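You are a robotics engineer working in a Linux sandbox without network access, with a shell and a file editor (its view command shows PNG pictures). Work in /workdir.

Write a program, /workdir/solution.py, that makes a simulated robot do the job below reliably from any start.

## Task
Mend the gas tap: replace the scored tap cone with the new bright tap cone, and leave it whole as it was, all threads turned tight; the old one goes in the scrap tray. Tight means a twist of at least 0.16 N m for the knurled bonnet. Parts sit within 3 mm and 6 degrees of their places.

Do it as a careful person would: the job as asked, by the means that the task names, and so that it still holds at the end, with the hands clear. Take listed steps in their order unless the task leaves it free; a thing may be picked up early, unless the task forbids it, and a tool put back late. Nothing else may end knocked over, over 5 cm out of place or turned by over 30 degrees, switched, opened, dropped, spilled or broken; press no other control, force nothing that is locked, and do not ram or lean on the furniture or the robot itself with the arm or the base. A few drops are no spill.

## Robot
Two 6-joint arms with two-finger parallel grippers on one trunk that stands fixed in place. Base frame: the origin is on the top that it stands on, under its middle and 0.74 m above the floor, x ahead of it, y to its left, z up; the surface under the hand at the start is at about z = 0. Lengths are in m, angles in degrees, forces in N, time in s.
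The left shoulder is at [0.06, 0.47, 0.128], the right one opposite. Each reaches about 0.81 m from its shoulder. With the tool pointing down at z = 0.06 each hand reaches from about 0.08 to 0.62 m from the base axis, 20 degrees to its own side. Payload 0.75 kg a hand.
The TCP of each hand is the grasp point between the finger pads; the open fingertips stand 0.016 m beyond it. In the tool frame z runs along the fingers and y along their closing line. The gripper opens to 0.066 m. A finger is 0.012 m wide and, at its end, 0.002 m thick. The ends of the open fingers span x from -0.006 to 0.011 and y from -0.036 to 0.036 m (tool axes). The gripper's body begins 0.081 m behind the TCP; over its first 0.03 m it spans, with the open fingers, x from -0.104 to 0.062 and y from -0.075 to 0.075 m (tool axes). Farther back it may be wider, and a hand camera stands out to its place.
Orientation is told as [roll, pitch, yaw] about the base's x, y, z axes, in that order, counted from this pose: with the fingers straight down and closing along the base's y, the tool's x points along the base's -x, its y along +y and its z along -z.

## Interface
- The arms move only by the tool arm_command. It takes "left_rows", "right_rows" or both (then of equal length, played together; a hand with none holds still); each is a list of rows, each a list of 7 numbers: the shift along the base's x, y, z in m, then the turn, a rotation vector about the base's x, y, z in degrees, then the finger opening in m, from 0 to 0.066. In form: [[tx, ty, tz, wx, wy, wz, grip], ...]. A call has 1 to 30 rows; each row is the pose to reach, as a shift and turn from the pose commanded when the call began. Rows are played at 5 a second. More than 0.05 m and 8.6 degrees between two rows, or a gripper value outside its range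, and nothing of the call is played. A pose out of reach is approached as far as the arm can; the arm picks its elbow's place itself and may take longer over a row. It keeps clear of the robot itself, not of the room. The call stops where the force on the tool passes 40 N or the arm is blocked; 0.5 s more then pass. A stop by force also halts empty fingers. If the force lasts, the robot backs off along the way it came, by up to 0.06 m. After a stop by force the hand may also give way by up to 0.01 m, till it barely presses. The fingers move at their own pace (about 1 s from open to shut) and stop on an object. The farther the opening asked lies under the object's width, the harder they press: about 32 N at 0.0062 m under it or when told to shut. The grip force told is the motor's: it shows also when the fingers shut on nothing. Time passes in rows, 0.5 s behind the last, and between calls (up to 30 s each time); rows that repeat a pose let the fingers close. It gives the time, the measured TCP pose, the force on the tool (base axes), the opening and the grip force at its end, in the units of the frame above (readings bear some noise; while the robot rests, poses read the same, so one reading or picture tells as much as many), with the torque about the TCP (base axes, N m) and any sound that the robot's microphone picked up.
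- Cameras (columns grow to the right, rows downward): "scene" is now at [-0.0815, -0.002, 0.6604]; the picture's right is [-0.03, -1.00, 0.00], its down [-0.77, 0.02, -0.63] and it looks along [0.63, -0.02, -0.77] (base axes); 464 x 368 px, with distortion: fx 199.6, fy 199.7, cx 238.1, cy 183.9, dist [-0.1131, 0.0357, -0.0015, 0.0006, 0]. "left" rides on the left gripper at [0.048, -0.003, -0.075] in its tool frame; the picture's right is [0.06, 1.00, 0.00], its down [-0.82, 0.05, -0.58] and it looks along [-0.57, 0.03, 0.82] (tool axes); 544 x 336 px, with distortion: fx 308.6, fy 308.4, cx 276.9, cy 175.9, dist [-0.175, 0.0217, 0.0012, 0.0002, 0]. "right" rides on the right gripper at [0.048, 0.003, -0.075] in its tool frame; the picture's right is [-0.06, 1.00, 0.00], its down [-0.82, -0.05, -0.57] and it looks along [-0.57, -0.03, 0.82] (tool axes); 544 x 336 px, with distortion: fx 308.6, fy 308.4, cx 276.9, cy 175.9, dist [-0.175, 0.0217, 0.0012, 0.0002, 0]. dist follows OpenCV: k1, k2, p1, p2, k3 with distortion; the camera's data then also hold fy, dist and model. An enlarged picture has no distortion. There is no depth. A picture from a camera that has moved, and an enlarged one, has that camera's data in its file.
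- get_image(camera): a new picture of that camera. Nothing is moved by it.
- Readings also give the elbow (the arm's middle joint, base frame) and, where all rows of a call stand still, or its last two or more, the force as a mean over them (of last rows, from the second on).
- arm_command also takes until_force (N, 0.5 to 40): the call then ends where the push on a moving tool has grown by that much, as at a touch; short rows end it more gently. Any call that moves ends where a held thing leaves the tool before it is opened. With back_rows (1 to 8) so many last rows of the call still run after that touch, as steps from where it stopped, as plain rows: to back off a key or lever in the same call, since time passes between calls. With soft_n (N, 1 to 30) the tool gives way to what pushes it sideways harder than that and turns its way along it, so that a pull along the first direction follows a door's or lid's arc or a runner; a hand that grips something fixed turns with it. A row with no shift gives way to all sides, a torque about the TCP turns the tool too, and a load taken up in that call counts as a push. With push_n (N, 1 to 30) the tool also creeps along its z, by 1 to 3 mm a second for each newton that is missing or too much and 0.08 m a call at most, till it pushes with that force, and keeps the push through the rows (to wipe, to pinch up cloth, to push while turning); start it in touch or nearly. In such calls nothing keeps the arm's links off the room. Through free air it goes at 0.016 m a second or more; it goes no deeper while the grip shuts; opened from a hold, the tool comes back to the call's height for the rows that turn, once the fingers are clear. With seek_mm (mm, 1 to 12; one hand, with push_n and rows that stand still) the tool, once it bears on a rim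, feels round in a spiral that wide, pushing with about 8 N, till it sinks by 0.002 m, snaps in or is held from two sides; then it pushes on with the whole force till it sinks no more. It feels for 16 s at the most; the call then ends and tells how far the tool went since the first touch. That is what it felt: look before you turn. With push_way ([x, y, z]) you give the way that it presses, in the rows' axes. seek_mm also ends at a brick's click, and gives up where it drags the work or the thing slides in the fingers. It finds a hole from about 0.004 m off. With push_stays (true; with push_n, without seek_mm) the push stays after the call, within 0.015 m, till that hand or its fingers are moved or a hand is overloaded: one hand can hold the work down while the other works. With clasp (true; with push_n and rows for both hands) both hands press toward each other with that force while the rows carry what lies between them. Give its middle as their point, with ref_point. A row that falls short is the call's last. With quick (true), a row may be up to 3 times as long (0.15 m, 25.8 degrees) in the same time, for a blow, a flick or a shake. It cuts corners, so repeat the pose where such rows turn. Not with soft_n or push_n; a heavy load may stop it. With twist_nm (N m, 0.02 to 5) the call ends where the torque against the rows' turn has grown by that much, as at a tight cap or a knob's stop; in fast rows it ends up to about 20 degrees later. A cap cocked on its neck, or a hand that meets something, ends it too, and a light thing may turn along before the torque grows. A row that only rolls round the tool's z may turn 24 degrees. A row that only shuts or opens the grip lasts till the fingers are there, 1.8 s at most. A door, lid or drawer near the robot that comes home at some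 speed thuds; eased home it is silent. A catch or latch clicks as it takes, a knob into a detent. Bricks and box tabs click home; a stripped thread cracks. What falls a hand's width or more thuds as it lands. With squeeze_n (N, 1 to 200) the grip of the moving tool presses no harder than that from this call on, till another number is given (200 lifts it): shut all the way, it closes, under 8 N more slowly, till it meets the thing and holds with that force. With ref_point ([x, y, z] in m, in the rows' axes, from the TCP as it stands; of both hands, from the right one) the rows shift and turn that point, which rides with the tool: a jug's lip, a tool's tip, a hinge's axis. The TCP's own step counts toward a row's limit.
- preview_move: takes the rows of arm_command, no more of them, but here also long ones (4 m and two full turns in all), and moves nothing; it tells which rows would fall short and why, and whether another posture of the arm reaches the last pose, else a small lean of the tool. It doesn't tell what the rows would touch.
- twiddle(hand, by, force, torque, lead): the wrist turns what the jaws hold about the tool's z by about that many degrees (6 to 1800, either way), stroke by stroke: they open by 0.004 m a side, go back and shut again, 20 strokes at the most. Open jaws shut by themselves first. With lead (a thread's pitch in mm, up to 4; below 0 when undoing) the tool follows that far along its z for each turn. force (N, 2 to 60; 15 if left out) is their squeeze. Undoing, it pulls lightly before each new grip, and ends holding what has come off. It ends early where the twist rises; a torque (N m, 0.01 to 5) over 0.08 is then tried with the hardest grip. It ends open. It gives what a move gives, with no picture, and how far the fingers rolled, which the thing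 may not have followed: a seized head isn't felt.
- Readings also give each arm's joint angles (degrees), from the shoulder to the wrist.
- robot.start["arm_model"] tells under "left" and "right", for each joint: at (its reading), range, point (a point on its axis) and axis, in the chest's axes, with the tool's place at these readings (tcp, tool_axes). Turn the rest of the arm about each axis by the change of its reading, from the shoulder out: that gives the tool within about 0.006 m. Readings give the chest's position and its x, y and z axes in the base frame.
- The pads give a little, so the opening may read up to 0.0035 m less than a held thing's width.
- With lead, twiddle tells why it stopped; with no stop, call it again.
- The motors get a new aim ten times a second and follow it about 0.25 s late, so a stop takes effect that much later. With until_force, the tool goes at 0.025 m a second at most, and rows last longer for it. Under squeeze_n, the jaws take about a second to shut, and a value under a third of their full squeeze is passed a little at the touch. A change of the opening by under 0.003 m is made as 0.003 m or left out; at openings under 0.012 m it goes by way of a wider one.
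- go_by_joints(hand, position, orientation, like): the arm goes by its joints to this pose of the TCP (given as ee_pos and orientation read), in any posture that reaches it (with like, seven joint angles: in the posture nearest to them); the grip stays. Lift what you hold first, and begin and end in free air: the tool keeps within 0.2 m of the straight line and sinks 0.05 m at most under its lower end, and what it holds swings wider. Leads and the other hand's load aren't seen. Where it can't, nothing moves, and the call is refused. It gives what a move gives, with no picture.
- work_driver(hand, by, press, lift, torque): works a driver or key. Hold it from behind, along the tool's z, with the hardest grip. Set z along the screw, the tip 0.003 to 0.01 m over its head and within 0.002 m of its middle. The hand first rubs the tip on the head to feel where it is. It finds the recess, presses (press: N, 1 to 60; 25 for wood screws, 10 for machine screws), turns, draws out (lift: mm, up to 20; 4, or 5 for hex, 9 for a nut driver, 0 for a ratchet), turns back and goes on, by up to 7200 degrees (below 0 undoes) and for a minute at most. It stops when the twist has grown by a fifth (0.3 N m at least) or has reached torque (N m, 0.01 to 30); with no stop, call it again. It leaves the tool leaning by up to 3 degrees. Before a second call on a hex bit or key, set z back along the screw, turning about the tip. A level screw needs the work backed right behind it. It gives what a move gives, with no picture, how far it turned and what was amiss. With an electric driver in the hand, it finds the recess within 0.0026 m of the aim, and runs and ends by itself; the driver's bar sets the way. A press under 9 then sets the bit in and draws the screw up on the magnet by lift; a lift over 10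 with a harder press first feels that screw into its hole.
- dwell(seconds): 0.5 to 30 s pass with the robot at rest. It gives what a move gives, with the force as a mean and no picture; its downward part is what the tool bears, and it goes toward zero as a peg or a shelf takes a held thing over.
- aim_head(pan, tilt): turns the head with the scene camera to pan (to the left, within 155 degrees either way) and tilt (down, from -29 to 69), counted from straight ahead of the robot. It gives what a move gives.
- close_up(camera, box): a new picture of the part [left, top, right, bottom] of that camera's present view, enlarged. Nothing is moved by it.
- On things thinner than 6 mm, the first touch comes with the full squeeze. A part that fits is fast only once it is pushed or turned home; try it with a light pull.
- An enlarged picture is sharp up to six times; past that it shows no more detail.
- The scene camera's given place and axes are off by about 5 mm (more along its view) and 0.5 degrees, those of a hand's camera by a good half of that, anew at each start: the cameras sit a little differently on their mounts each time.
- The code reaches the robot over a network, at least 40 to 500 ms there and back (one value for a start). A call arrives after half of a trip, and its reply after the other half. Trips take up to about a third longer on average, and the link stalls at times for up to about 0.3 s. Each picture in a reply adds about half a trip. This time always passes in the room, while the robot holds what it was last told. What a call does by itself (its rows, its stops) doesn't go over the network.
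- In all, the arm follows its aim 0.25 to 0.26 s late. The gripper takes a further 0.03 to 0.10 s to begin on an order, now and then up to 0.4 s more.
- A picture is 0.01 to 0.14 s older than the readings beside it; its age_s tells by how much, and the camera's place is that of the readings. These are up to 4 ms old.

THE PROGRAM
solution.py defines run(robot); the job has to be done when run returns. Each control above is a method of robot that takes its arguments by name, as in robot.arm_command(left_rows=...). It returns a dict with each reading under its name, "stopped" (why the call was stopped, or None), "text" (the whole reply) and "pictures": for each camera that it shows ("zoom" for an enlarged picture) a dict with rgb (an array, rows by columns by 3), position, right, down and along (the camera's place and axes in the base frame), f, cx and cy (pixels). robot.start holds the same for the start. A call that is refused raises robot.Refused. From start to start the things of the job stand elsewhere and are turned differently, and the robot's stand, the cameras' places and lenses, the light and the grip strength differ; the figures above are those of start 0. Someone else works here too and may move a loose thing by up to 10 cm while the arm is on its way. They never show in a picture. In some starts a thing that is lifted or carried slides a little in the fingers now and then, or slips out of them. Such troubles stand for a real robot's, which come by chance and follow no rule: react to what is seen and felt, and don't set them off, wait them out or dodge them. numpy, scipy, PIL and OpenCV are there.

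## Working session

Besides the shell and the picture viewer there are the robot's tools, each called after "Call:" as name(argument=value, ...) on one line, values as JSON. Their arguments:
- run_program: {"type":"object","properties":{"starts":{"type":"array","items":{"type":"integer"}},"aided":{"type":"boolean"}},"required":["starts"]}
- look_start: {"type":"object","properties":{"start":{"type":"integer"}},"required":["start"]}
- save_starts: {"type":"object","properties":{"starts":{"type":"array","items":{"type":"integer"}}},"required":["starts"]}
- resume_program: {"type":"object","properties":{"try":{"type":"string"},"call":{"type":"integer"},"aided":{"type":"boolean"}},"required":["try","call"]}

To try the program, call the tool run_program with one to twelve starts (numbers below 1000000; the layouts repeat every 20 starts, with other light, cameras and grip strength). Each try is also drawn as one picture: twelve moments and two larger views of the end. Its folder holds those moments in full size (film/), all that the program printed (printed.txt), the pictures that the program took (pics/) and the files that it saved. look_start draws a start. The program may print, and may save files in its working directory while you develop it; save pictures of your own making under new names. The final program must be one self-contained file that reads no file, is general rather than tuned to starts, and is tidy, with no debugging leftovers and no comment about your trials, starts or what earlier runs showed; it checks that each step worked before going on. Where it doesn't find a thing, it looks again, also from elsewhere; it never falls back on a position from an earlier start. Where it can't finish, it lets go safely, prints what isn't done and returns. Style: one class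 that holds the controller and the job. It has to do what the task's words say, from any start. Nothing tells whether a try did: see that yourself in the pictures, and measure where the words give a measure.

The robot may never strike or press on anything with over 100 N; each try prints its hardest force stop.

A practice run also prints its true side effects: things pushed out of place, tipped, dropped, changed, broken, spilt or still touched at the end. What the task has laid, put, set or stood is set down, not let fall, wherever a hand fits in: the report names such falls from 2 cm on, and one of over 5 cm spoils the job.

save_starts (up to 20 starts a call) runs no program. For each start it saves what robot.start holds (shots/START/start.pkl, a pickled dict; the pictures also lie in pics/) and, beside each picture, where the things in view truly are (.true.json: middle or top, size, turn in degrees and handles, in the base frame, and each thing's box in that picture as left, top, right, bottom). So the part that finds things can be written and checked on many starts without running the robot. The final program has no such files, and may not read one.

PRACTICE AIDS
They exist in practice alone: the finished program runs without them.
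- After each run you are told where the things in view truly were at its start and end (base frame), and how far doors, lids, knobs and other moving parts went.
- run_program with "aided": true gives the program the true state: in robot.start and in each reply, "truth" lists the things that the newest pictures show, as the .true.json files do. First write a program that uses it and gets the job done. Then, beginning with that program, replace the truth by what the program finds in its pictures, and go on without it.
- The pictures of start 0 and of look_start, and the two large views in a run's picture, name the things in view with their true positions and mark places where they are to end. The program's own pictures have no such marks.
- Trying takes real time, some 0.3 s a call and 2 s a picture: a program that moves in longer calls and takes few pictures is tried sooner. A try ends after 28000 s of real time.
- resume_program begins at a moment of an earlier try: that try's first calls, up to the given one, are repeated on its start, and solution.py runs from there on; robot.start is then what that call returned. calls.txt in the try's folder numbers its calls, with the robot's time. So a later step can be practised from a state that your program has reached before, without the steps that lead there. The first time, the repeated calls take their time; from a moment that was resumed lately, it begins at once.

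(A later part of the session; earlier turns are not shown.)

View /tmp/m.png

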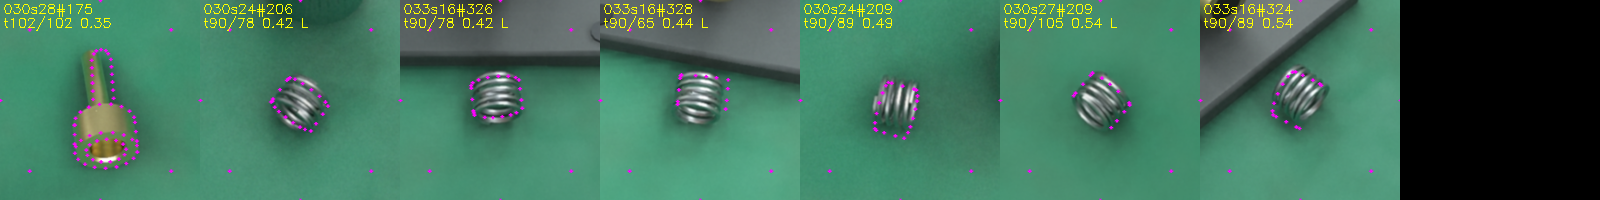

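```bash
cd /workdir && wc -l src/* && cat src/00_head.py src/10_geom.py src/15_part.py
```

```text
   95 src/00_head.py
  327 src/10_geom.py
  227 src/15_part.py
  297 src/20_arm.py
  316 src/30_sight.py
  477 src/40_job.py
    4 src/90_run.py.txt
 1743 total
"""Mend a gas tap: strip it, change the cone and build it up again."""
import contextlib
import functools
import itertools
import math
from types import SimpleNamespace

import cv2
import numpy as np
from scipy.spatial.transform import Rotation

MM = 1e-3
DEGREE = math.pi / 180
UP = np.array([0.0, 0.0, 1.0])
FLAT = np.array([1.0, 1.0, 0.0])

# ---- the robot

TOOL_DOWN = np.diag([-1.0, 1.0, -1.0])
JOINTS = [0, 1, 3, 4, 5, 6]
OPEN = 0.066
PINCH = np.array([2.0, 0.0, 8.0]) * MM  # where a part lies on the pads, in the tool frame
FINGERTIPS = np.array([(-4.0, 0.0, 16.0), (11.0, 0.0, 16.0)]) * MM
LEANS = np.radians([0, 12, 18, 24, 30, 36])
TIPPING_LEANS = np.radians(np.arange(-52, 66, 4))  # for tipping a fallen part up
TWISTS = np.radians(np.arange(-120, 121, 15))
STRAIGHTEST_ELBOW = 17 * DEGREE
OUT_OF_REACH = "out of reach"

# How far each joint rests from its aim: its sag under weight, and its play through friction.
JOINT_LAG = np.radians([(0, 0.04), (-1.1, 1.1), (-0.25, 0.3), (0, 0), (0, 0.03), (0, 0)])
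JOINT_LAG_SPREAD = np.radians([(0.15, 0.01), (0.5, 0.25), (0.4, 0.03), (0.15, 0), (0.3, 0), (0.15, 0)])
# The least step that is asked of each joint, onward and against its last way.
JOINT_GRAIN = np.radians([0.03, 0.05, 0.05, 0.05, 0.06, 0.2])
JOINT_GRAIN_BACK = np.radians([0.03, 0.15, 0.15, 0.05, 0.06, 0.2])

# Spread of an arm's unknown errors: joint zeros, camera shift, camera turn, place of its foot.
ARM_SPREAD = np.r_[np.radians([1.5, 1.0, 1.0, 3.0, 3.0, 3.0]), [3 * MM, 2.5 * MM, 4 * MM],
                   np.radians([0.3] * 3), [8 * MM] * 2]
# What these leave unexplained in a single view: shift and turn of the tool.
VIEW_SPREAD = np.r_[[0.3 * MM] * 3, np.radians([0.05] * 3)]

# ---- colours

# Colour mixes that grow outward across an edge; ANY takes a change of any kind.
ANY = (0.0, 0.0, 0.0)
BRIGHTER = (0.5, 0.5, 0.5)
GREENER = (-1.0, 2.0, -1.0)
LESS_RED = (-1.0, 1.0, 0.0)

# Ranges of red against green, of blue against green, and of brightness against the mat's.
TINTS = dict(
    mat=((-0.7, -0.14), (-0.4, 0.01), (0.2, 3)),
    red=((0.16, 1), (-0.4, 0.5), (0.15, 9)),
    blue=((-0.8, 0.05), (0.13, 1), (0.15, 9)),
    slate=((-0.14, 0.1), (-0.1, 0.13), (0.15, 1.2)),
    paper=((-0.08, 0.08), (-0.1, 0.08), (0.8, 9)),
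    glare=((-0.08, 0.08), (-0.1, 0.08), (1.6, 9)),
    steel=((-0.15, 0.08), (-0.1, 0.13), (0.4, 9)),
    brass=((-0.12, 0.25), (-0.7, 0.01), (0.55, 9)),
    brown=((-0.08, 0.3), (-0.5, -0.05), (0.2, 1.2)))

# ---- the things

TABLE = np.array([0.33, 0.0, 0.0])  # the middle of what the arms reach
TILES = [TABLE + (x, y, 0) for x in (-0.16, 0.12) for y in (-0.3, 0, 0.3)]
PASSAGE = np.array([9.7, 12.3]) * MM  # radius and height of the mouth of a cone's cross hole
PLATE = np.array([50.0, 75.0, 8.0]) * MM  # half length, half width, thickness
NECK_TOP = 0.067
# The clamp's jaws and the pipes on the plate, as boxes from the table up with these half sides.
FITTINGS = np.array([(50.0, 30.0, 42.0), (15.0, 64.0, 42.0)]) * MM
TRAY = np.array([80.0, 65.0, 35.0]) * MM  # half length, half width, height
TRAY_FLOOR = 0.006
LEAFLET_SLOPE = 25 * DEGREE
THREAD_LENGTH = 4.5 * MM
THREAD_TURN = 1080 * DEGREE
STROKE = 160 * DEGREE  # the wrist rolls this far either way
TIGHT = 0.33  # N m

# The round parts, in mm from their foot: profile and sharp rims as (radius, height), the bores in
# foot and top, the height at which the pads take them, that of their foot on the tap, and the slants
# in degrees at which they can rest on a table.
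CONE = dict(profile=[(7.4, 0), (10.8, 26), (5.4, 26), (5.4, 46.5), (4.5, 48)], rims=[(7.4, 0), (10.8, 26), (4.5, 48)],
            bores=(0, 0), pinch=41, seat=44, rests=(0, 84))
PARTS = {
    "knob": dict(profile=[(18, 0), (18, 18.8), (15.4, 22)], rims=[(18, 0), (18, 18.8), (15.4, 22)],
                 bores=(5, 0), pinch=13, seat=116, rests=(0, 87, 180), tint="red", shiny=False),
    "bonnet": dict(profile=[(20, 0), (20, 39)], rims=[(20, 0), (20, 39)],
                   bores=(17, 4.6), pinch=20, seat=60, rests=(0, 90, 180), tint="steel", shiny=True),
    "spindle": dict(profile=[(11, 0), (11, 12), (3.9, 12), (3.9, 44), (3, 46)], rims=[(11, 0), (11, 12), (3, 46)],
                    bores=(7, 0), pinch=29, seat=83, rests=(0, 102), tint="brass", shiny=True),
    "spring": dict(profile=[(7.9, 0), (8.4, 1), (8.4, 11), (7.9, 12)], rims=[(8.4, 1), (8.4, 11), (-6.9, 0.5), (-6.9, 11)],
                   bores=(6.9, 6.9), pinch=11, seat=70, rests=(0, 90), tint="steel", shiny=False),
    "old cone": dict(CONE, tint="brown", shiny=False),
    "new cone": dict(CONE, tint="brass", shiny=True)}


# -------------------------------------------------------------------- geometry

def turn(vector):
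    """Rotation matrix of a rotation vector in radians."""
    return cv2.Rodrigues(np.asarray(vector, float))[0]


def turn_vector(matrix):
    return Rotation.from_matrix(matrix).as_rotvec()


def unit(vector):
    vector = np.asarray(vector, float)
    return vector / np.maximum(np.linalg.norm(vector, axis=-1, keepdims=True), 1e-12)


def apart(first, second):
    """Distance over the table."""
    return np.linalg.norm((np.asarray(first) - second)[..., :2], axis=-1)


def grid(*spans, step):
    axes = [np.arange(-round(span / step), round(span / step) + 1) * step for span in spans]
    return np.stack(np.meshgrid(*axes, indexing="ij"), -1).reshape(-1, len(spans))


def circle(count):
    angles = np.arange(count) * 2 * math.pi / count
    return np.c_[np.cos(angles), np.sin(angles), np.zeros(count)]


def frame_of(half, count):
    """Points along the outline of a level rectangle with these half sides."""
    outward = circle(count)
    return outward / np.abs(outward).max(1, keepdims=True) * np.r_[half[:2], 0]


def within(frame, pose):
    """A pose (origin, axes) as it is seen from another."""
    return frame[1].T @ (pose[0] - frame[0]), frame[1].T @ pose[1]


def composed(frame, pose):
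    return frame[0] + frame[1] @ pose[0], frame[1] @ pose[1]


def stance(yaw, slant):
    """Axes whose z is slanted from upright toward this yaw."""
    return turn(UP * yaw) @ turn([0.0, slant, 0.0])


def slant_of(axes):
    return math.acos(np.clip(axes[2, 2], -1, 1))


def yaw_of(vector):
    return math.atan2(vector[1], vector[0])


def wrapped(angle, period=2 * math.pi):
    return (angle + period / 2) % period - period / 2


def tool_axes(yaw, lean=0.0):
    """Fingers down, the camera looking along yaw, the fingertips leaning that way."""
    return stance(yaw, -lean) @ TOOL_DOWN


def signed_slant(axes, yaw):
    """The slant of these axes toward this yaw."""
    return math.atan2(axes[:2, 2] @ (math.cos(yaw), math.sin(yaw)), axes[2, 2])


@functools.cache
def finger_hull(gap):
    """Points on the outside of the fingers, in the tool frame."""
    tips = FINGERTIPS + (0, 2 * MM, 0)
    roots = MM * np.array([(-19, 0, -32), (22, 0, -32), (0, 30, -25), (0, 46, -45)])
    finger = np.concatenate([tips + share * (root - tips) for root in roots for share in (0, 0.2, 0.5, 1)]) + (0, gap / 2, 0)
    return np.concatenate([finger, finger * (1, -1, 1)])


@functools.cache
def body_hull():
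    """Points on the outside of the gripper's body, its camera and the wrist, in the tool frame."""
    face = grid(0.08, 0.08, 0, step=0.02) * (1.04, 0.94, 0) + (-0.021, 0, -0.081)
    camera = np.array([(0.066, side, -0.068) for side in (-0.02, 0.02)])
    wrist = [0.055 * circle(8) - depth * UP for depth in (0.16, 0.2, 0.24)]
    return np.concatenate([face, frame_of((0.083, 0.075), 16) + (-0.021, 0, -0.12), camera, *wrist])


def box_distance(points, centre, axes, half):
    beyond = np.abs((points - centre) @ axes) - half
    return np.linalg.norm(np.maximum(beyond, 0), axis=-1) + np.minimum(beyond.max(-1), 0)


def behind_box(eye, points, low, high):
    way = points - eye
    way = np.where(np.abs(way) < 1e-9, 1e-9, way)
    a, b = (np.asarray(low) - eye) / way, (np.asarray(high) - eye) / way
    enter, leave = np.minimum(a, b).max(1), np.maximum(a, b).min(1)
    return (enter < leave) & (enter < 0.995) & (leave > 0)


# -------------------------------------------------------------------- pictures

def make_view(picture):
    left, _, right = np.linalg.svd(np.column_stack([picture[k] for k in ("right", "down", "along")]))
    image = cv2.GaussianBlur(np.asarray(picture["rgb"], np.float32), (0, 0), 0.8)
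    return SimpleNamespace(
        pose=(np.array(picture["position"], float), left @ right),
        focal=np.array([picture["f"], picture.get("fy", picture["f"])], float),
        centre=np.array([picture["cx"], picture["cy"]], float),
        dist=np.array(picture.get("dist", np.zeros(5)), float),
        image=image, size=np.array(image.shape[1::-1]), clear=np.ones(image.shape[:2], np.float32), tints={})


def project(view, points, pose=None):
    origin, axes = pose or view.pose
    local = (np.asarray(points) - origin) @ axes
    depth = np.maximum(local[..., 2], 1e-3)
    x, y = local[..., 0] / depth, local[..., 1] / depth
    k1, k2, p1, p2, k3 = view.dist
    r2 = np.minimum(x * x + y * y, 2.5)
    gain = 1 + r2 * (k1 + r2 * (k2 + r2 * k3))
    bent = np.stack([x * gain + 2 * p1 * x * y + p2 * (r2 + 2 * x * x),
                     y * gain + p1 * (r2 + 2 * y * y) + 2 * p2 * x * y], -1)
    return view.centre + view.focal * bent


def box_around(view, points, pose):
    """The part of the picture that holds these points, for an enlargement."""
    pixels = project(view, points, pose)
    low = np.clip(pixels.min(0), 0, view.size - 60)
    high = np.clip(pixels.max(0), low + 60, view.size)
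    return [int(value) for value in (*low, *high)]


def sample(image, pixels):
    flat = np.float32(pixels).reshape(-1, 2).clip(-9, 9999)
    rows = np.resize(flat, (len(flat) // 1000 + 1, 1000, 2))
    values = cv2.remap(image, rows, None, cv2.INTER_LINEAR, borderMode=cv2.BORDER_CONSTANT)
    return values.reshape((-1,) + image.shape[2:])[:len(flat)].reshape(pixels.shape[:-1] + image.shape[2:])


def shows(view, pixels):
    """Whether these pixels lie in the picture and are not covered by the fingers."""
    return (sample(view.clear, pixels) > 0.5) & ((pixels >= 3) & (pixels <= view.size - 4)).all(-1)


def cover(view, points, pose=None):
    """Rule out the part of a picture that lies within the hull of these points."""
    origin, axes = pose or view.pose
    if ((points - origin) @ axes[:, 2]).min() > 0.01:
        cv2.fillConvexPoly(view.clear, cv2.convexHull(np.int32(project(view, points, pose))), 0)


def cover_fingers(view, gap):
    corners = MM * np.array([(10, -1.5, 17), (-3, -1.5, 17), (10, 3.5, 17), (-19, 2, -32), (24, 2, -40),
                             (22, 20, -30), (-19, 30, -32), (22, 45, -45)]) + (0, gap / 2, 0)
    for side in (-1, 1):
        cover(view, corners * (1, side, 1), view.in_tool)


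def tinted(view, tint):
    """The mask of the uncovered pixels that have this tint."""
    if tint not in view.tints:
        red, green, blue = np.moveaxis(view.image, 2, 0) + 3
        light = (red + green + blue) / 3
        mat = green > 1.35 * red
        light /= np.median(light[mat]) if mat.mean() > 0.02 else 115
        mask = view.clear.copy()
        for value, (low, high) in zip(((red - green) / (red + green), (blue - green) / (blue + green), light), TINTS[tint]):
            mask *= (value >= low) & (value <= high)
        view.tints[tint] = np.maximum(mask, tinted(view, "glare")) if tint == "brass" else mask
    return view.tints[tint]


def changed(view, before):
    """The mask of the pixels that differ from an earlier picture of the same view."""
    return cv2.dilate(np.float32(np.abs(view.image - before.image).max(-1) > 16), np.ones((3, 3)))


def share_of(view, tint, points):
    """The share of the points [..., n, 3] in sight that have this tint."""
    pixels = project(view, points)
    seen = sample(view.clear, pixels).sum(-1)
    return sample(tinted(view, tint), pixels).sum(-1) / np.maximum(seen, 0.5 * points.shape[-2] + 1e-6)


def match(view, marks, places, yaws=(0.0,)):
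    """The best (score, place, yaw) for a pattern of (tint, points) marks."""
    best = 0.0, places[0], yaws[0]
    for yaw in yaws:
        scores = np.prod([share_of(view, tint, places[:, None] + points @ turn(UP * yaw).T) for tint, points in marks], 0)
        if scores.max() > best[0]:
            best = scores.max(), places[scores >= 0.995 * scores.max()].mean(0), yaw
    return best


# -------------------------------------------------------------------- edges
# An edge model is an array [n, 4, 3]: point, tangent, outward direction and colour mix.

def edge_points(points, tangents, outward, colour):
    return np.stack(np.broadcast_arrays(points, tangents, np.asarray(outward, float), np.asarray(colour, float)), 1)


def edge_line(start, end, outward, colour, count):
    start, end = np.asarray(start, float), np.asarray(end, float)
    share = (np.arange(count)[:, None] + 0.5) / count
    return edge_points(start + share * (end - start), unit(end - start), outward, colour)


def edge_circle(centre, radius, colour, count):
    outward = circle(count)
    return edge_points(np.asarray(centre) + radius * outward, np.cross(UP, outward), outward, colour)


def edge_normals(view, edges, pose):
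    pixels = project(view, edges[:, 0], pose)
    along = unit(project(view, edges[:, 0] + 1e-4 * edges[:, 1], pose) - pixels)
    normals = np.c_[-along[:, 1], along[:, 0]]
    outward = project(view, edges[:, 0] + 1e-4 * edges[:, 2], pose) - pixels
    return pixels, normals * np.where((outward * normals).sum(1) < 0, -1, 1)[:, None]


def edge_strength(step, colours):
    """How well colour steps [..., n, 3] agree with the colour mixes [n, 3] of their edges."""
    return np.where(colours.any(-1), (step * colours).sum(-1), np.linalg.norm(step, axis=-1))


def find_edges(view, pixels, normals, colours, reach):
    """Offsets along the normals to the best edge within reach, and whether there is one."""
    offsets = np.arange(-reach - 1.5, reach + 1.6, 0.5)
    profile = sample(view.image, np.clip(pixels + offsets[:, None, None] * normals, 0, view.size - 1))
    strength = edge_strength(profile[2:] - profile[:-2], colours)
    offsets, middle = offsets[2:-2], strength[1:-1]
    peaks = np.where((middle >= strength[:-2]) & (middle >= strength[2:]), np.maximum(middle, 0), 0)
    best = np.argmax(np.sqrt(peaks) * np.exp(-0.5 * (offsets / reach) ** 2)[:, None], 0)
    column = np.arange(len(pixels))
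    before, peak, after = (strength[best + k, column] for k in range(3))
    fine = 0.25 * (before - after) / np.minimum(before - 2 * peak + after, -1e-6)
    return offsets[best] + np.clip(fine, -0.5, 0.5), peaks[best, column] > 2.5


def align(view, edges_at, pose_at, start, information, reaches):
    """Fit a model's edges to a picture.

    For a parameter vector, pose_at gives the camera's pose in the model's frame; edges_at gives
< truncated lines 356-369 >
...eros(len(state))
        for width in (reach, reach / 2, reach / 3, reach / 4, reach / 4):
            misses = offsets - slopes @ change
            weights = found / (1 + (misses / width) ** 2) ** 2 / max(1.0, reach / 2) ** 2
            total = information + slopes.T @ (weights[:, None] * slopes)
            change = np.linalg.solve(total, slopes.T @ (weights * offsets) + information @ (start - state))
        state = state + change
    good = found & (np.abs(offsets - slopes @ change) < 1.0)
    return SimpleNamespace(state=state, information=total, support=good.mean(), count=int(good.sum()),
                           pose=pose_at(state), edges=edges, good=good)


def edge_scores(view, edges, pose, shifts, width):
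    """For each shift of the model, how much of it lies on edges."""
    _, normals = edge_normals(view, edges, pose)
    pixels = project(view, edges[None, :, 0] + shifts[:, None], pose)
    step = sample(view.image, pixels + width * normals) - sample(view.image, pixels - width * normals)
    return (np.tanh(edge_strength(step, edges[:, 3]) / 40) * shows(view, pixels)).mean(1)


# -------------------------------------------------------------------- models of the things

def finger_edges():
    """Outline of the open fingers in the tool frame."""
    edges = []
    for side in (-1, 1):
        mirror = MM * np.array([1, side, 1])
        edges += [edge_line(mirror * (7.0, 32.6, 16), mirror * (0.1, 32.6, 16), UP, BRIGHTER, 8),
                  edge_line(mirror * (-1.35, 32.6, 16), mirror * (-16.8, 36.5, -31.6), (-1, 0, 0), BRIGHTER, 14),
                  edge_line(mirror * (8.43, 34.6, 16), mirror * (14.76, 46.0, -13.4), (1, 0, 1), BRIGHTER, 14)]
    return np.concatenate(edges)


def plate_edges(eye, stack_top):
    """The edges of the tap's plate that show from this place, in the tap's frame."""
    edges = []
    for outward in circle(4):
        middle, side = outward * PLATE, np.cross(UP, outward) * PLATE
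        middle[2] = 0.0 if (eye - middle) @ outward > 0 else PLATE[2]
        edges.append(edge_line(middle - side, middle + side, outward, GREENER, round(np.linalg.norm(side) / (2 * MM))))
    for x, y in ((1, 1), (1, -1), (-1, 1), (-1, -1)):
        edges.append(edge_circle((41 * MM * x, 66 * MM * y, PLATE[2] + 0.8 * MM), 4.5 * MM, BRIGHTER, 10))
    edges = np.concatenate(edges)
    bodies = [((-0.022, -0.022, 0.03), (0.022, 0.022, stack_top + 0.003))]
    bodies += [(-half * FLAT + (PLATE[2] + MM) * UP, half) for half in FITTINGS]
    return edges[~np.any([behind_box(eye, edges[:, 0], *body) for body in bodies], 0)]


def plate_marks():
    """The tap's grey plate on the mat, with the blue jaws of its clamp."""
    jaws = np.concatenate([grid(0, 0.02, 0, step=0.005) + (0.03 * side, 0, 0.028) for side in (-1, 1)])
    return [("slate", frame_of(PLATE - 0.005, 40) + PLATE * UP), ("mat", frame_of(PLATE + 0.008, 40)), ("blue", jaws)]


def tray_marks():
    rim = frame_of(TRAY - 0.005, 32)
    return [("red", np.concatenate([rim, rim + TRAY * UP])), ("mat", frame_of(TRAY + 0.022, 32) + TRAY * UP / 2)]


def leaflet_marks():
    """The leaflet's foot, running along y."""
    line = grid(0, 0.2, 0, step=0.02)
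    return [("paper", line + (0.015, 0, 0)), ("mat", line - (0.015, 0, 0))]


# -------------------------------------------------------------------- the round parts
# A part's frame has its origin in the part's middle and its z along the axis, toward the top.

def make_part(name, profile, rims, bores, pinch, seat, rests, tint, shiny):
    half = profile[-1][1] / 2 * MM
    profile, pinch = np.array(profile) * MM - (0, half), pinch * MM - half
    return SimpleNamespace(
        name=name, profile=profile, rims=np.array(rims) * MM - (0, half), bores=np.array(bores) * MM, half=half,
        radius=profile[:, 0].max(), pinch=pinch, width=2 * np.interp(pinch, profile[:, 1], profile[:, 0]),
        seat=seat * MM, rests=np.radians(rests), tint=tint, shiny=shiny,
        at="table" if name == "new cone" else "tap", place=None, axes=np.eye(3), seen=name != "new cone", failed=[])


def lies(axes):
    return abs(axes[2, 2]) < 0.7


def stands(axes):
    return axes[2, 2] >= 0.7


def crosswise(axes):
    """Whether a part with these axes in the tool frame is held by its two ends."""
    return abs(axes[1, 2]) > 0.7


def width_in(part, axes):
    """What the fingers span of a part that has these axes in the tool frame."""
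    return 2 * part.half if crosswise(axes) else part.width


def rest_height(part, axes):
    """How far the part's middle lies above its lowest point."""
    slant = slant_of(axes)
    return (part.profile @ (math.sin(slant), -math.cos(slant))).max()


def part_hull(part, pose, margin):
    rings = [(radius + margin) * circle(12) + height * (1 + margin / part.half) * UP for radius, height in part.profile]
    return pose[0] + np.concatenate(rings) @ pose[1].T


def behind_part(part, eye, points):
    """Whether the part hides these points from the eye, all in the part's frame."""
    steps = points[:, None] + unit(eye - points)[:, None] * np.arange(1, 60, 1.5)[:, None] * MM
    heights = part.profile[:, 1] + 1e-7 * np.arange(len(part.profile))
    radius = np.interp(steps[..., 2], heights, part.profile[:, 0], left=0, right=0)
    off_axis = np.hypot(steps[..., 0], steps[..., 1])
    return ((off_axis < radius - 0.15 * MM) & (off_axis > part.bores.min() + 0.15 * MM)).any(1)


def beside(part, eye, edges, distance):
    """Points this far outside of the edges as the eye sees them, and whether they are clear of the part."""
    sight = unit(eye - edges[:, 0])
    across = unit(np.cross(sight, edges[:, 1]))
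    points = edges[:, 0] + distance * across * np.sign((across * edges[:, 2]).sum(1))[:, None]
    return points, ~behind_part(part, eye, points - 0.03 * unit(eye - points))


def rim_edge(radius, height):
    edges = edge_circle((0, 0, height), radius, ANY, 12 + round(abs(radius) / (0.5 * MM)))
    edges[:, 2, 2] = np.sign(height + 5 * MM)
    return edges


def facing_end(part, eye):
    """The end that this eye sees well: 0 for the foot, 1 for the top, or None."""
    return int(eye[2] > 0) if abs(eye[2]) - part.half > 0.2 * np.linalg.norm(eye) else None


def part_edges(part, eye):
    """The rims and the outline of a part that show from this place, in the part's frame."""
    edges = [rim_edge(*rim) for rim in part.rims]
    toward = unit(eye * FLAT)
    for (low_radius, low), (high_radius, high) in zip(part.profile, part.profile[1:]):
        if high - low < 5 * MM:
            continue
        slope = (high_radius - low_radius) / (high - low)
        cosine = (low_radius + slope * (eye[2] - low)) / max(np.linalg.norm(eye[:2]), 1e-6)
        if abs(cosine) < 0.95:
            for side in (-1, 1):
                outward = cosine * toward + side * math.sqrt(1 - cosine ** 2) * np.cross(UP, toward)
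                edges.append(edge_line(low_radius * outward + low * UP, high_radius * outward + high * UP,
                                       outward, ANY, round((high - low) / (2 * MM))))
    edges = np.concatenate(edges)
    edges = edges[~behind_part(part, eye, edges[:, 0])]
    if part.name in ("knob", "spring"):  # their inner edges are too faint or too many
        edges = edges[beside(part, eye, edges, 0.7 * MM)[1]]
        edges[:, 3] = LESS_RED if part.tint == "red" else ANY
    end = facing_end(part, eye)
    if end is None or part.bores[end] in (0, part.bores[1 - end]):
        return edges
    return np.concatenate([edges, rim_edge(part.bores[end], (2 * end - 1) * part.half)])


def part_marks(part, axes, eye):
    """Points in a part's own colour and points around it, for an eye at this offset from its middle."""
    eye, outward = axes.T @ eye, circle(12)
    corners = np.concatenate([[(part.bores[0], -part.half)], part.profile, [(part.bores[1], part.half)]])
    points, normals = [], []
    for start, end in zip(corners, corners[1:]):
        count, way = math.ceil(np.linalg.norm(end - start) / (4 * MM)), unit(end - start)
        for radius, height in start + (np.arange(count)[:, None] + 0.5) / count * (end - start):
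            points.append(radius * outward + height * UP)
            normals.append(way[1] * outward - way[0] * UP)
    points, normals = np.concatenate(points), np.concatenate(normals)
    sight = unit(eye - points)
    facing = (sight * normals).sum(1)
    mirrors_mat = (2 * facing[:, None] * normals - sight) @ axes[2] < 0.2
    points = points[(facing > 0.3) & ~behind_part(part, eye, points) & ~(part.shiny & mirrors_mat)]
    around, clear = beside(part, eye, part_edges(part, eye)[::2], 3 * MM)
    return points @ axes.T, around[clear] @ axes.T


def fit_part(view, part, pose, spread, camera=None, reaches=(10, 6, 4, 3, 2)):
    """Refine a part's pose by its edges; spread tells how free it is to shift and turn along each axis."""
    def moved(state):
        return pose[0] + state[:3], turn(state[3:]) @ pose[1]

    fit = align(view, lambda eye: part_edges(part, eye), lambda state: within(moved(state), camera or view.pose),
                np.zeros(6), np.diag(np.maximum(spread, 1e-5) ** -2.0), reaches)
    fit.place, fit.axes = moved(fit.state)
    return fit


def freedom(part, axes, shift):
    """The spread for fitting a part that rests with these axes; a lying spring's outline does not tell its yaw."""
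    return shift, shift, MM, 0, 0, 0.15 * (lies(axes) and part.name != "spring")


def stances(slants, step):
    """Axes at these slants, their yaw in such steps."""
    return [stance(yaw, slant) for slant in slants
            for yaw in (np.arange(0, 2 * math.pi, step) if math.sin(slant) > 0.3 else [0.0])]


def in_pixels(view, camera, length):
    """A length at the origin as the camera sees it; a pixel at least."""
    return max(1.0, length * view.focal[0] / np.linalg.norm(camera[0]))


def bore_evidence(view, part, pose):
    """From -1 to 1: whether the end that faces the camera has its own bore and not that of the other end."""
    camera = within(pose, view.pose)
    end = facing_end(part, camera[0])
    if end is None:
        return 0.0
    shifts, width = grid(1.2 * MM, 1.2 * MM, 0, step=0.4 * MM), in_pixels(view, camera, 0.4 * MM)
    own, other = (edge_scores(view, rim_edge(bore, (2 * end - 1) * part.half), camera, shifts, width).max() if bore else 0.35
                  for bore in (part.bores[end], part.bores[1 - end]))
    return own - other


def coil_evidence(view, part, pose):
    """From -1 to 1: whether the stripes on a spring run the way its coils do."""
    camera = within(pose, view.pose)
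    coils = np.concatenate([edge_circle(height * UP, part.radius - 0.7 * MM, ANY, 36) for height in np.arange(-4.5, 5, 0.5) * MM])
    coils = coils[coils[:, 2] @ unit(camera[0] * FLAT) > 0.3]
    coils[:, 2] = UP
    pixels, normals = edge_normals(view, coils, camera)
    across, along = (np.sum((sample(view.image, pixels + way) - sample(view.image, pixels - way)) ** 2) + 40 * len(pixels)
                     for way in (normals, normals[:, ::-1] * (1, -1)))
    return (across - along) / (across + along)


def evidence(view, part, pose):
    """A factor around 1 for how well the inner pattern of a part shows."""
    if part.name == "spring":
        return 0.5 + 1.2 * max(coil_evidence(view, part, pose), -0.3)
    return 1 + 0.6 * bore_evidence(view, part, pose) if part.name in ("knob", "bonnet") else 1.0


def colour_score(view, part, places, axes, ground):
    """How well the part's colour, and the ground's around it, show at each of these places."""
    own, around = part_marks(part, axes, view.pose[0] - places.reshape(-1, 3).mean(0))
    return share_of(view, part.tint, places[..., None, :] + own) * share_of(view, ground, places[..., None, :] + around)


def spot_part(view, part, centre, reach, ground_at):
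    """Points of the ground around a centre where something has the part's colour and size."""
    tile, found, chosen = grid(0.015, 0.015, 0, step=0.003), [], []
    tiles = centre * FLAT + grid(reach, reach, 0, step=0.03)
    for foot in tiles[share_of(view, part.tint, tiles[:, None] + tile + part.half * UP) > 0.03]:
        height, ground = ground_at(foot)
        for axes in stances(part.rests, 45 * DEGREE):
            scores = colour_score(view, part, foot + tile + (height + rest_height(part, axes)) * UP, axes, ground)
            telling = 1.0 if ground == "mat" else 0.5  # the other grounds are coloured much like the parts
            found.append((telling * scores.max(), foot + tile[scores >= 0.98 * scores.max()].mean(0)))
    for score, foot in sorted(found, key=lambda entry: -entry[0]):
        if score > 0.1 and len(chosen) < 4 and all(apart(foot, other) > 0.025 for other in chosen):
            chosen.append(foot)
    return chosen


def identify(view, part, foot, ground_at, leaning=False):
    """The fit, with a score, that tells best how the part rests, or leans on something, near this point of the ground."""
    height, ground = ground_at(foot)
    shifts, found, fits = grid(0.012, 0.012, 0, step=1.2 * MM), [], []
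    for axes in stances(part.rests[1] + np.radians([-40, -25, -12, 15] if leaning else []) if leaning else part.rests, 12 * DEGREE):
        middle = foot + (height + rest_height(part, axes)) * UP
        camera = within((middle, axes), view.pose)
        scores = edge_scores(view, part_edges(part, camera[0]), camera, shifts @ axes, in_pixels(view, camera, 0.8 * MM))
        scores = scores ** 2 * colour_score(view, part, middle + shifts, axes, ground)
        place = middle + shifts[scores.argmax()]
        found.append((scores.max() * evidence(view, part, (place, axes)), place, axes))
    for _, place, axes in sorted(found, key=lambda entry: -entry[0])[:6]:
        fit = fit_part(view, part, (place, axes), freedom(part, axes, 3 * MM), reaches=(6, 4, 3, 2))
        fit.score = fit.support * colour_score(view, part, fit.place, fit.axes, ground) * evidence(view, part, (fit.place, fit.axes))
        fits.append(fit)
    return max(fits, key=lambda fit: fit.score)


def passage_of(view, part):
    """The yaw of an upright cone's cross hole, where it shows as a dark spot on the taper."""
    facing, (off_axis, height) = yaw_of(view.pose[0] - part.place), PASSAGE
    spots = grid(56, 3, step=1) * (DEGREE, 0.5 * MM) + (facing, height - part.half)

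    def light(radius):
        yaws, heights = spots[:, :1] + radius * circle(12)[:, 0] / off_axis, spots[:, 1:] + radius * circle(12)[:, 1]
        points = np.stack([off_axis * np.cos(yaws), off_axis * np.sin(yaws), heights], -1)
        return sample(view.image, project(view, part.place + points)).sum(-1) + 1

    contrast = 1 - (light(0.6 * MM) + light(1.2 * MM)).mean(1) / 2 / np.percentile(light(3.5 * MM), 30, axis=1)
    yaw = spots[contrast >= contrast.max() - 0.1, 0].mean()
    return yaw if contrast.max() > 0.3 and abs(yaw - facing) < 48 * DEGREE else None
```

```bash
cd /workdir && cat src/20_arm.py
```

```text
class TapRepair:
    """The controller of both arms and the job."""

    def __init__(self, robot):
        self.robot = robot
        self.reading = robot.start
        self.heard = ""
        self.arms = [self.make_arm(side) for side in ("left", "right")]
        self.parts = {name: make_part(name, **shape) for name, shape in PARTS.items()}
        self.head = make_view(robot.start["pictures"]["scene"])
        self.main = self.tap = self.tray = self.leaflet = self.free = None
        self.first_views = {}

    # ---------------------------------------------------------------- kinematics

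    def make_arm(self, side):
        model = self.robot.start["arm_model"][side]
        chest = np.array(self.reading["chest position"])
        chest_axes = np.array(self.reading["chest axes"]).T

        def rows(key):
            return np.array([model[key][k] for k in JOINTS], float)

        arm = SimpleNamespace(
            side=side, zero=np.radians(rows("at")), limits=np.radians(rows("range")),
            points=chest + rows("point") @ chest_axes.T, axes=unit(rows("axis") @ chest_axes.T),
            tcp=chest + chest_axes @ model["tcp"],
            tool=Rotation.from_matrix(chest_axes @ np.array(model["tool_axes"]).T).as_matrix(),
            errors=np.zeros(len(ARM_SPREAD)), certainty=np.diag(ARM_SPREAD ** -2.0), calibrated=False,
            aim=None, way=np.zeros(6), lag=JOINT_LAG.copy(), lag_spread=JOINT_LAG_SPREAD[:, :, None] ** 2 * np.eye(2),
            lens=make_view(self.robot.start["pictures"][side]), grip=OPEN, width=0.0, held=None, parked=False, axis_seen=[])
        pose = self.read_pose(arm)
        arm.shoulder, arm.sense = arm.points[1], -np.sign(arm.axes[5] @ arm.tool[:, 2])
        arm.mount = within(pose, arm.lens.pose)
        arm.limits[2, 0] = arm.zero[2] - self.elbow_bend(arm, arm.tcp, arm.tool) + 2 * DEGREE
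        arm.yaw, arm.lean = yaw_of(-pose[1][:, 0]), 0.0
        return arm

    def forward(self, arm, joints):
        """Place, axes and Jacobian of the tool at these joint angles."""
        rotation, shift, axes, points = np.eye(3), np.zeros(3), [], []
        for axis, point, angle in zip(arm.axes, arm.points, joints - arm.zero):
            axes.append(rotation @ axis)
            points.append(rotation @ point + shift)
            step = turn(axis * angle)
            shift = shift + rotation @ (point - step @ point)
            rotation = rotation @ step
        place = rotation @ arm.tcp + shift
        return place, rotation @ arm.tool, np.vstack([np.cross(axes, place - points).T, np.transpose(axes)])

    def inverse(self, arm, place, axes, joints):
        """Joint angles for a tool pose, near the given ones, and by how much they miss it."""
        for _ in range(40):
            now, now_axes, jacobian = self.forward(arm, joints)
            miss = np.r_[place - now, turn_vector(axes @ now_axes.T)]
            if np.abs(miss).max() < 1e-6:
                break
            step = np.linalg.solve(jacobian.T @ jacobian + 1e-6 * np.eye(6), jacobian.T @ miss)
            joints = np.clip(joints + step * min(1.0, 0.3 / np.abs(step).max()), *arm.limits.T)
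        return joints, np.linalg.norm(miss)

    def elbow_bend(self, arm, place, axes):
        """How far the elbow is from straight at this pose of the tool; 0 where it is out of reach."""
        upper, fore, hand = np.linalg.norm(np.diff([*arm.points[[1, 2, 4]], arm.tcp], axis=0), axis=1)
        span = np.linalg.norm(place - np.r_[arm.errors[12:], 0.0] - hand * axes[:, 2] - arm.shoulder)
        return math.acos(np.clip((span ** 2 - upper ** 2 - fore ** 2) / (2 * upper * fore), -1, 1))

    def within_reach(self, arm, place, axes):
        """This place, drawn toward the shoulder as far as the elbow needs."""
        for _ in range(200):
            if self.elbow_bend(arm, place, axes) > STRAIGHTEST_ELBOW:
                break
            place = place + MM * unit((arm.shoulder - place) * FLAT)
        return place

    def bearing(self, arm, place):
        """The yaw at which the wrist is not rolled."""
        return yaw_of(place - arm.shoulder)

    def read_pose(self, arm):
        axes = Rotation.from_euler("xyz", self.reading[arm.side + "_orientation"], degrees=True).as_matrix()
        return np.array(self.reading[arm.side + "_ee_pos"]), axes @ TOOL_DOWN

    def joints(self, arm):
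        """The joint readings, sharpened by the reading of the pose."""
        told = np.radians(np.array(self.reading[arm.side + "_joint angles"])[JOINTS])
        return self.inverse(arm, *self.read_pose(arm), told)[0]

    def true_pose(self, arm, joints=None, errors=None):
        errors = arm.errors if errors is None else errors
        place, axes, _ = self.forward(arm, (self.joints(arm) if joints is None else joints) + errors[:6])
        return place + np.r_[errors[12:], 0.0], axes

    def tcp(self, arm):
        return self.true_pose(arm)[0]

    def joints_for(self, arm, place, axes, near):
        joints, miss = self.inverse(arm, place - np.r_[arm.errors[12:], 0.0], axes, near + arm.errors[:6])
        return joints - arm.errors[:6], miss

    def can_be_at(self, arm, *stations):
        """Whether the arm takes up these (place, yaw, lean) stations with some way left in each joint."""
        if any(self.elbow_bend(arm, place, tool_axes(*angles)) < STRAIGHTEST_ELBOW for place, *angles in stations):
            return False
        place, yaw, _ = stations[0]
        joints = arm.zero.copy()
        joints[0] += arm.axes[0, 2] * (self.bearing(arm, place) - self.bearing(arm, arm.tcp))
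        joints[5] = arm.sense * (yaw - self.bearing(arm, place))
        for place, *angles in stations:
            joints, miss = self.joints_for(arm, place, tool_axes(*angles), joints)
            if miss > MM or joints[4] < 20 * DEGREE or np.abs(joints[:, None] - arm.limits).min() < 4 * DEGREE:
                return False
        return True

    def home(self, arm):
        return arm.shoulder * (1, 0.76, 0) + (0.16, 0, 0.26)

    # ---------------------------------------------------------------- moving

    def call(self, control, **arguments):
        reply = getattr(self.robot, control)(**arguments)
        self.heard += str(reply.get("heard") or "")
        if "left_ee_pos" in reply:
            self.reading = reply
        return reply

    def force(self, arm):
        return np.array(self.reading[arm.side + "_wrist_force"])

    def gap(self, arm):
        return self.reading[arm.side + "_finger_gap"]

    def take_aim(self, arm):
        """Command the pose that is read, so that the commanded pose is known."""
        arm.aim, arm.way = self.joints(arm), np.zeros(6)
        with contextlib.suppress(self.robot.Refused):  # the later moves steer out what is left
            self.call("go_by_joints", hand=arm.side, position=self.reading[arm.side + "_ee_pos"],
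                      orientation=self.reading[arm.side + "_orientation"], like=self.reading[arm.side + "_joint angles"])

    def play_aims(self, arm, aims, **options):
        """Play these joint aims as rows, splitting steps that are too long for one."""
        steps = []
        for before, aim in zip([arm.aim] + aims, aims):
            shift, swing = within(self.forward(arm, before), self.forward(arm, aim))
            longest = 21 if np.array_equal(before[:5], aim[:5]) else 8
            count = 1 + int(max(np.linalg.norm(shift) / 0.045, np.linalg.norm(turn_vector(swing)) / DEGREE / longest))
            steps += [before + (aim - before) * (k + 1) / count for k in range(count)]
        for first in range(0, len(steps), 30):
            place, axes, _ = self.forward(arm, arm.aim)
            rows = []
            for arm.aim in steps[first:first + 30]:
                row, row_axes, _ = self.forward(arm, arm.aim)
                rows.append(np.r_[row - place, turn_vector(row_axes @ axes.T) / DEGREE, arm.grip].tolist())
            stopped = self.call("arm_command", **{arm.side + "_rows": rows}, **options)["stopped"]
            if stopped or "push_n" in options:
                self.take_aim(arm)
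            if stopped:
                return stopped
        return None

    def follow(self, arm, path):
        """Go through these joint angles, aiming ahead of each joint by what friction holds it back."""
        joints, aim, moved, aims = self.joints(arm), arm.aim, np.zeros(6, bool), []
        loaded = abs(self.force(arm)[2]) > 9
        for goal in path:
            way = np.sign(goal - joints)
            moves = np.abs(goal - joints) > np.where(way == -arm.way, JOINT_GRAIN_BACK, JOINT_GRAIN)
            arm.way, moved = np.where(moves, way, arm.way), moved | moves
            joints = np.where(moves, goal, joints)
            aim = np.where(moves, goal + arm.lag[:, 0] + way * arm.lag[:, 1], aim)
            aims.append(aim)
        stopped = self.play_aims(arm, aims)
        if not (stopped or loaded or abs(self.force(arm)[2]) > 9):
            self.learn_lag(arm, moved)
        return stopped

    def learn_lag(self, arm, moved):
        """Filter each moved joint's sag and play from how far it stayed behind its aim."""
        lags = arm.aim - self.joints(arm)
        for joint in np.flatnonzero(moved):
            slope = np.array([1.0, arm.way[joint]])
            spread = arm.lag_spread[joint] + np.diag(np.radians([0.13, 0.01 * (joint == 1)]) ** 2)
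            gain = spread @ slope / (slope @ spread @ slope + np.radians(0.15) ** 2)
            arm.lag[joint] += gain * np.clip(lags[joint] - slope @ arm.lag[joint], -0.012, 0.012)
            arm.lag_spread[joint] = spread - np.outer(gain, slope @ spread)
        arm.lag = np.clip(arm.lag, JOINT_LAG - 3 * JOINT_LAG_SPREAD, JOINT_LAG + 3 * JOINT_LAG_SPREAD)

    def poses_along(self, arm, stations):
        """Tool poses on straight lines through these (place, yaw, lean) stations."""
        now, poses = np.r_[self.tcp(arm), arm.yaw, arm.lean], []
        for station in stations:
            goal = np.r_[station]
            count = 1 + int(max(np.linalg.norm((goal - now)[:3]) / 0.02, np.linalg.norm((goal - now)[3:]) / 0.1))
            for step in np.linspace(now, goal, count + 1)[1:]:
                axes = tool_axes(*step[3:])
                poses.append((self.within_reach(arm, step[:3], axes), axes))
            now = goal
        return poses

    def move(self, arm, *stations):
        """Go through these stations; tells why not, where that fails."""
        path = [self.joints(arm)]
        for pose in self.poses_along(arm, stations):
            joints, miss = self.joints_for(arm, *pose, path[-1])
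            if miss > 5 * MM or np.abs(joints - path[-1]).max() > 0.6:
                return OUT_OF_REACH
            path.append(joints)
        stopped = self.follow(arm, path[1:])
        arm.yaw, arm.lean, arm.parked = *stations[-1][1:], False
        if stopped:
            place, axes = self.true_pose(arm)
            arm.yaw = self.bearing(arm, place) + wrapped(yaw_of(axes[:, 1]) - math.pi / 2 - self.bearing(arm, place))
            arm.lean = -signed_slant(-axes, arm.yaw)
        return stopped

    def slide(self, arm, place, step=5 * MM, most=13):
        """Go straight up or down to a place in short steps, steering out what friction leaves."""
        way = np.sign(place[2] - self.tcp(arm)[2])
        for _ in range(60):
            height = self.tcp(arm)[2]
            left = way * (place[2] - height)
            if left < 1.2 * MM:
                return None
            stride = min(step, max(left / 2, min(left, 2.5 * MM)))
            stopped = self.move(arm, (np.r_[place[:2], height + way * stride], arm.yaw, arm.lean))
            if stopped or way * self.force(arm)[2] < -most:
                return stopped or "blocked"
        return "blocked"

    def settle(self, arm, place):
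        """Correct the tool's place till it is right, and leave it at rest there."""
        for _ in range(6):
            miss = place - self.tcp(arm)
            if apart(miss, 0) < MM and abs(miss[2]) < 2 * MM:
                break
            self.move(arm, (place, arm.yaw, arm.lean))
        self.relax(arm)

    def relax(self, arm):
        """Aim into the middle of the friction's play, so that the tool stays where it is."""
        arm.way = np.zeros(6)
        return self.play_aims(arm, [self.joints(arm) + arm.lag[:, 0]])

    def press(self, arm, force, rows=5, **options):
        return self.play_aims(arm, [arm.aim] * rows, push_n=force, push_way=[0, 0, -1], **options)

    def wrist(self, arm):
        """The aim of the last joint; seen from above, counterclockwise is positive."""
        return arm.sense * arm.aim[5]

    def roll(self, arm, angle, step=20 * DEGREE, **options):
        """Turn the last joint alone to this angle, by less than half a turn in a call."""
        for left in range(1 + int(abs(angle - self.wrist(arm)) / (165 * DEGREE)), 0, -1):
            before, change = self.joints(arm)[5], np.eye(6)[5] * arm.sense * (angle - self.wrist(arm)) / left
            count = 1 + int(abs(change[5]) / step)
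            stopped = self.play_aims(arm, [arm.aim + change * (k + 1) / count for k in range(count)], **options)
            arm.yaw += arm.sense * (self.joints(arm)[5] - before)
            if stopped:
                return stopped
        return None

    def set_grip(self, arm, opening, **options):
        arm.grip = min(opening, OPEN)
        return self.play_aims(arm, [arm.aim] * 2, **options)

    def travel_height(self, lean, held=None):
        """The height of the TCP at which the hand, and the part that it may hold, clear the tap."""
        hull = np.concatenate([FINGERTIPS, body_hull()] + ([part_hull(held, held.in_tool, 0)] if held else []))
        return self.stack_top() + 0.014 + max(0.022, -(hull @ tool_axes(0, lean)[2]).min())

    def travel(self, arm, place, yaw, lean):
        """Go up, over and down to a station, with the other arm out of the way."""
        for other in self.arms:
            if other is not arm:
                self.park(other)
        return self.move_over(arm, place, yaw, lean)

    def move_over(self, arm, place, yaw, lean):
        """Take the straight way; where that is barred, the way by a place in front of the shoulder."""
        now = self.tcp(arm)
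        height = max(self.travel_height(angle, arm.held) for angle in (arm.lean, lean, 0))
        start, end = (np.r_[point[:2], max(point[2], height)] for point in (now, place))
        hub = arm.shoulder * FLAT + 0.33 * unit(((now + place) / 2 - arm.shoulder) * FLAT + (0.1, 0, 0)) + height * UP
        for detour in ([], [(hub, arm.yaw, 0.0), (hub, yaw, 0.0)]):
            route = [(start, arm.yaw, arm.lean), *detour, (end, yaw, lean)]
            if detour or min(self.room(pose, self.walls()) for pose in self.poses_along(arm, route)) > 0.004:
                stopped = self.move(arm, *route, (place, yaw, lean))
                if stopped != OUT_OF_REACH:
                    return stopped
        return OUT_OF_REACH

    def park(self, arm):
        for _ in range(2):
            if not arm.parked:
                arm.parked = not self.move_over(arm, self.home(arm), self.bearing(arm, self.home(arm)), 0.0)
```

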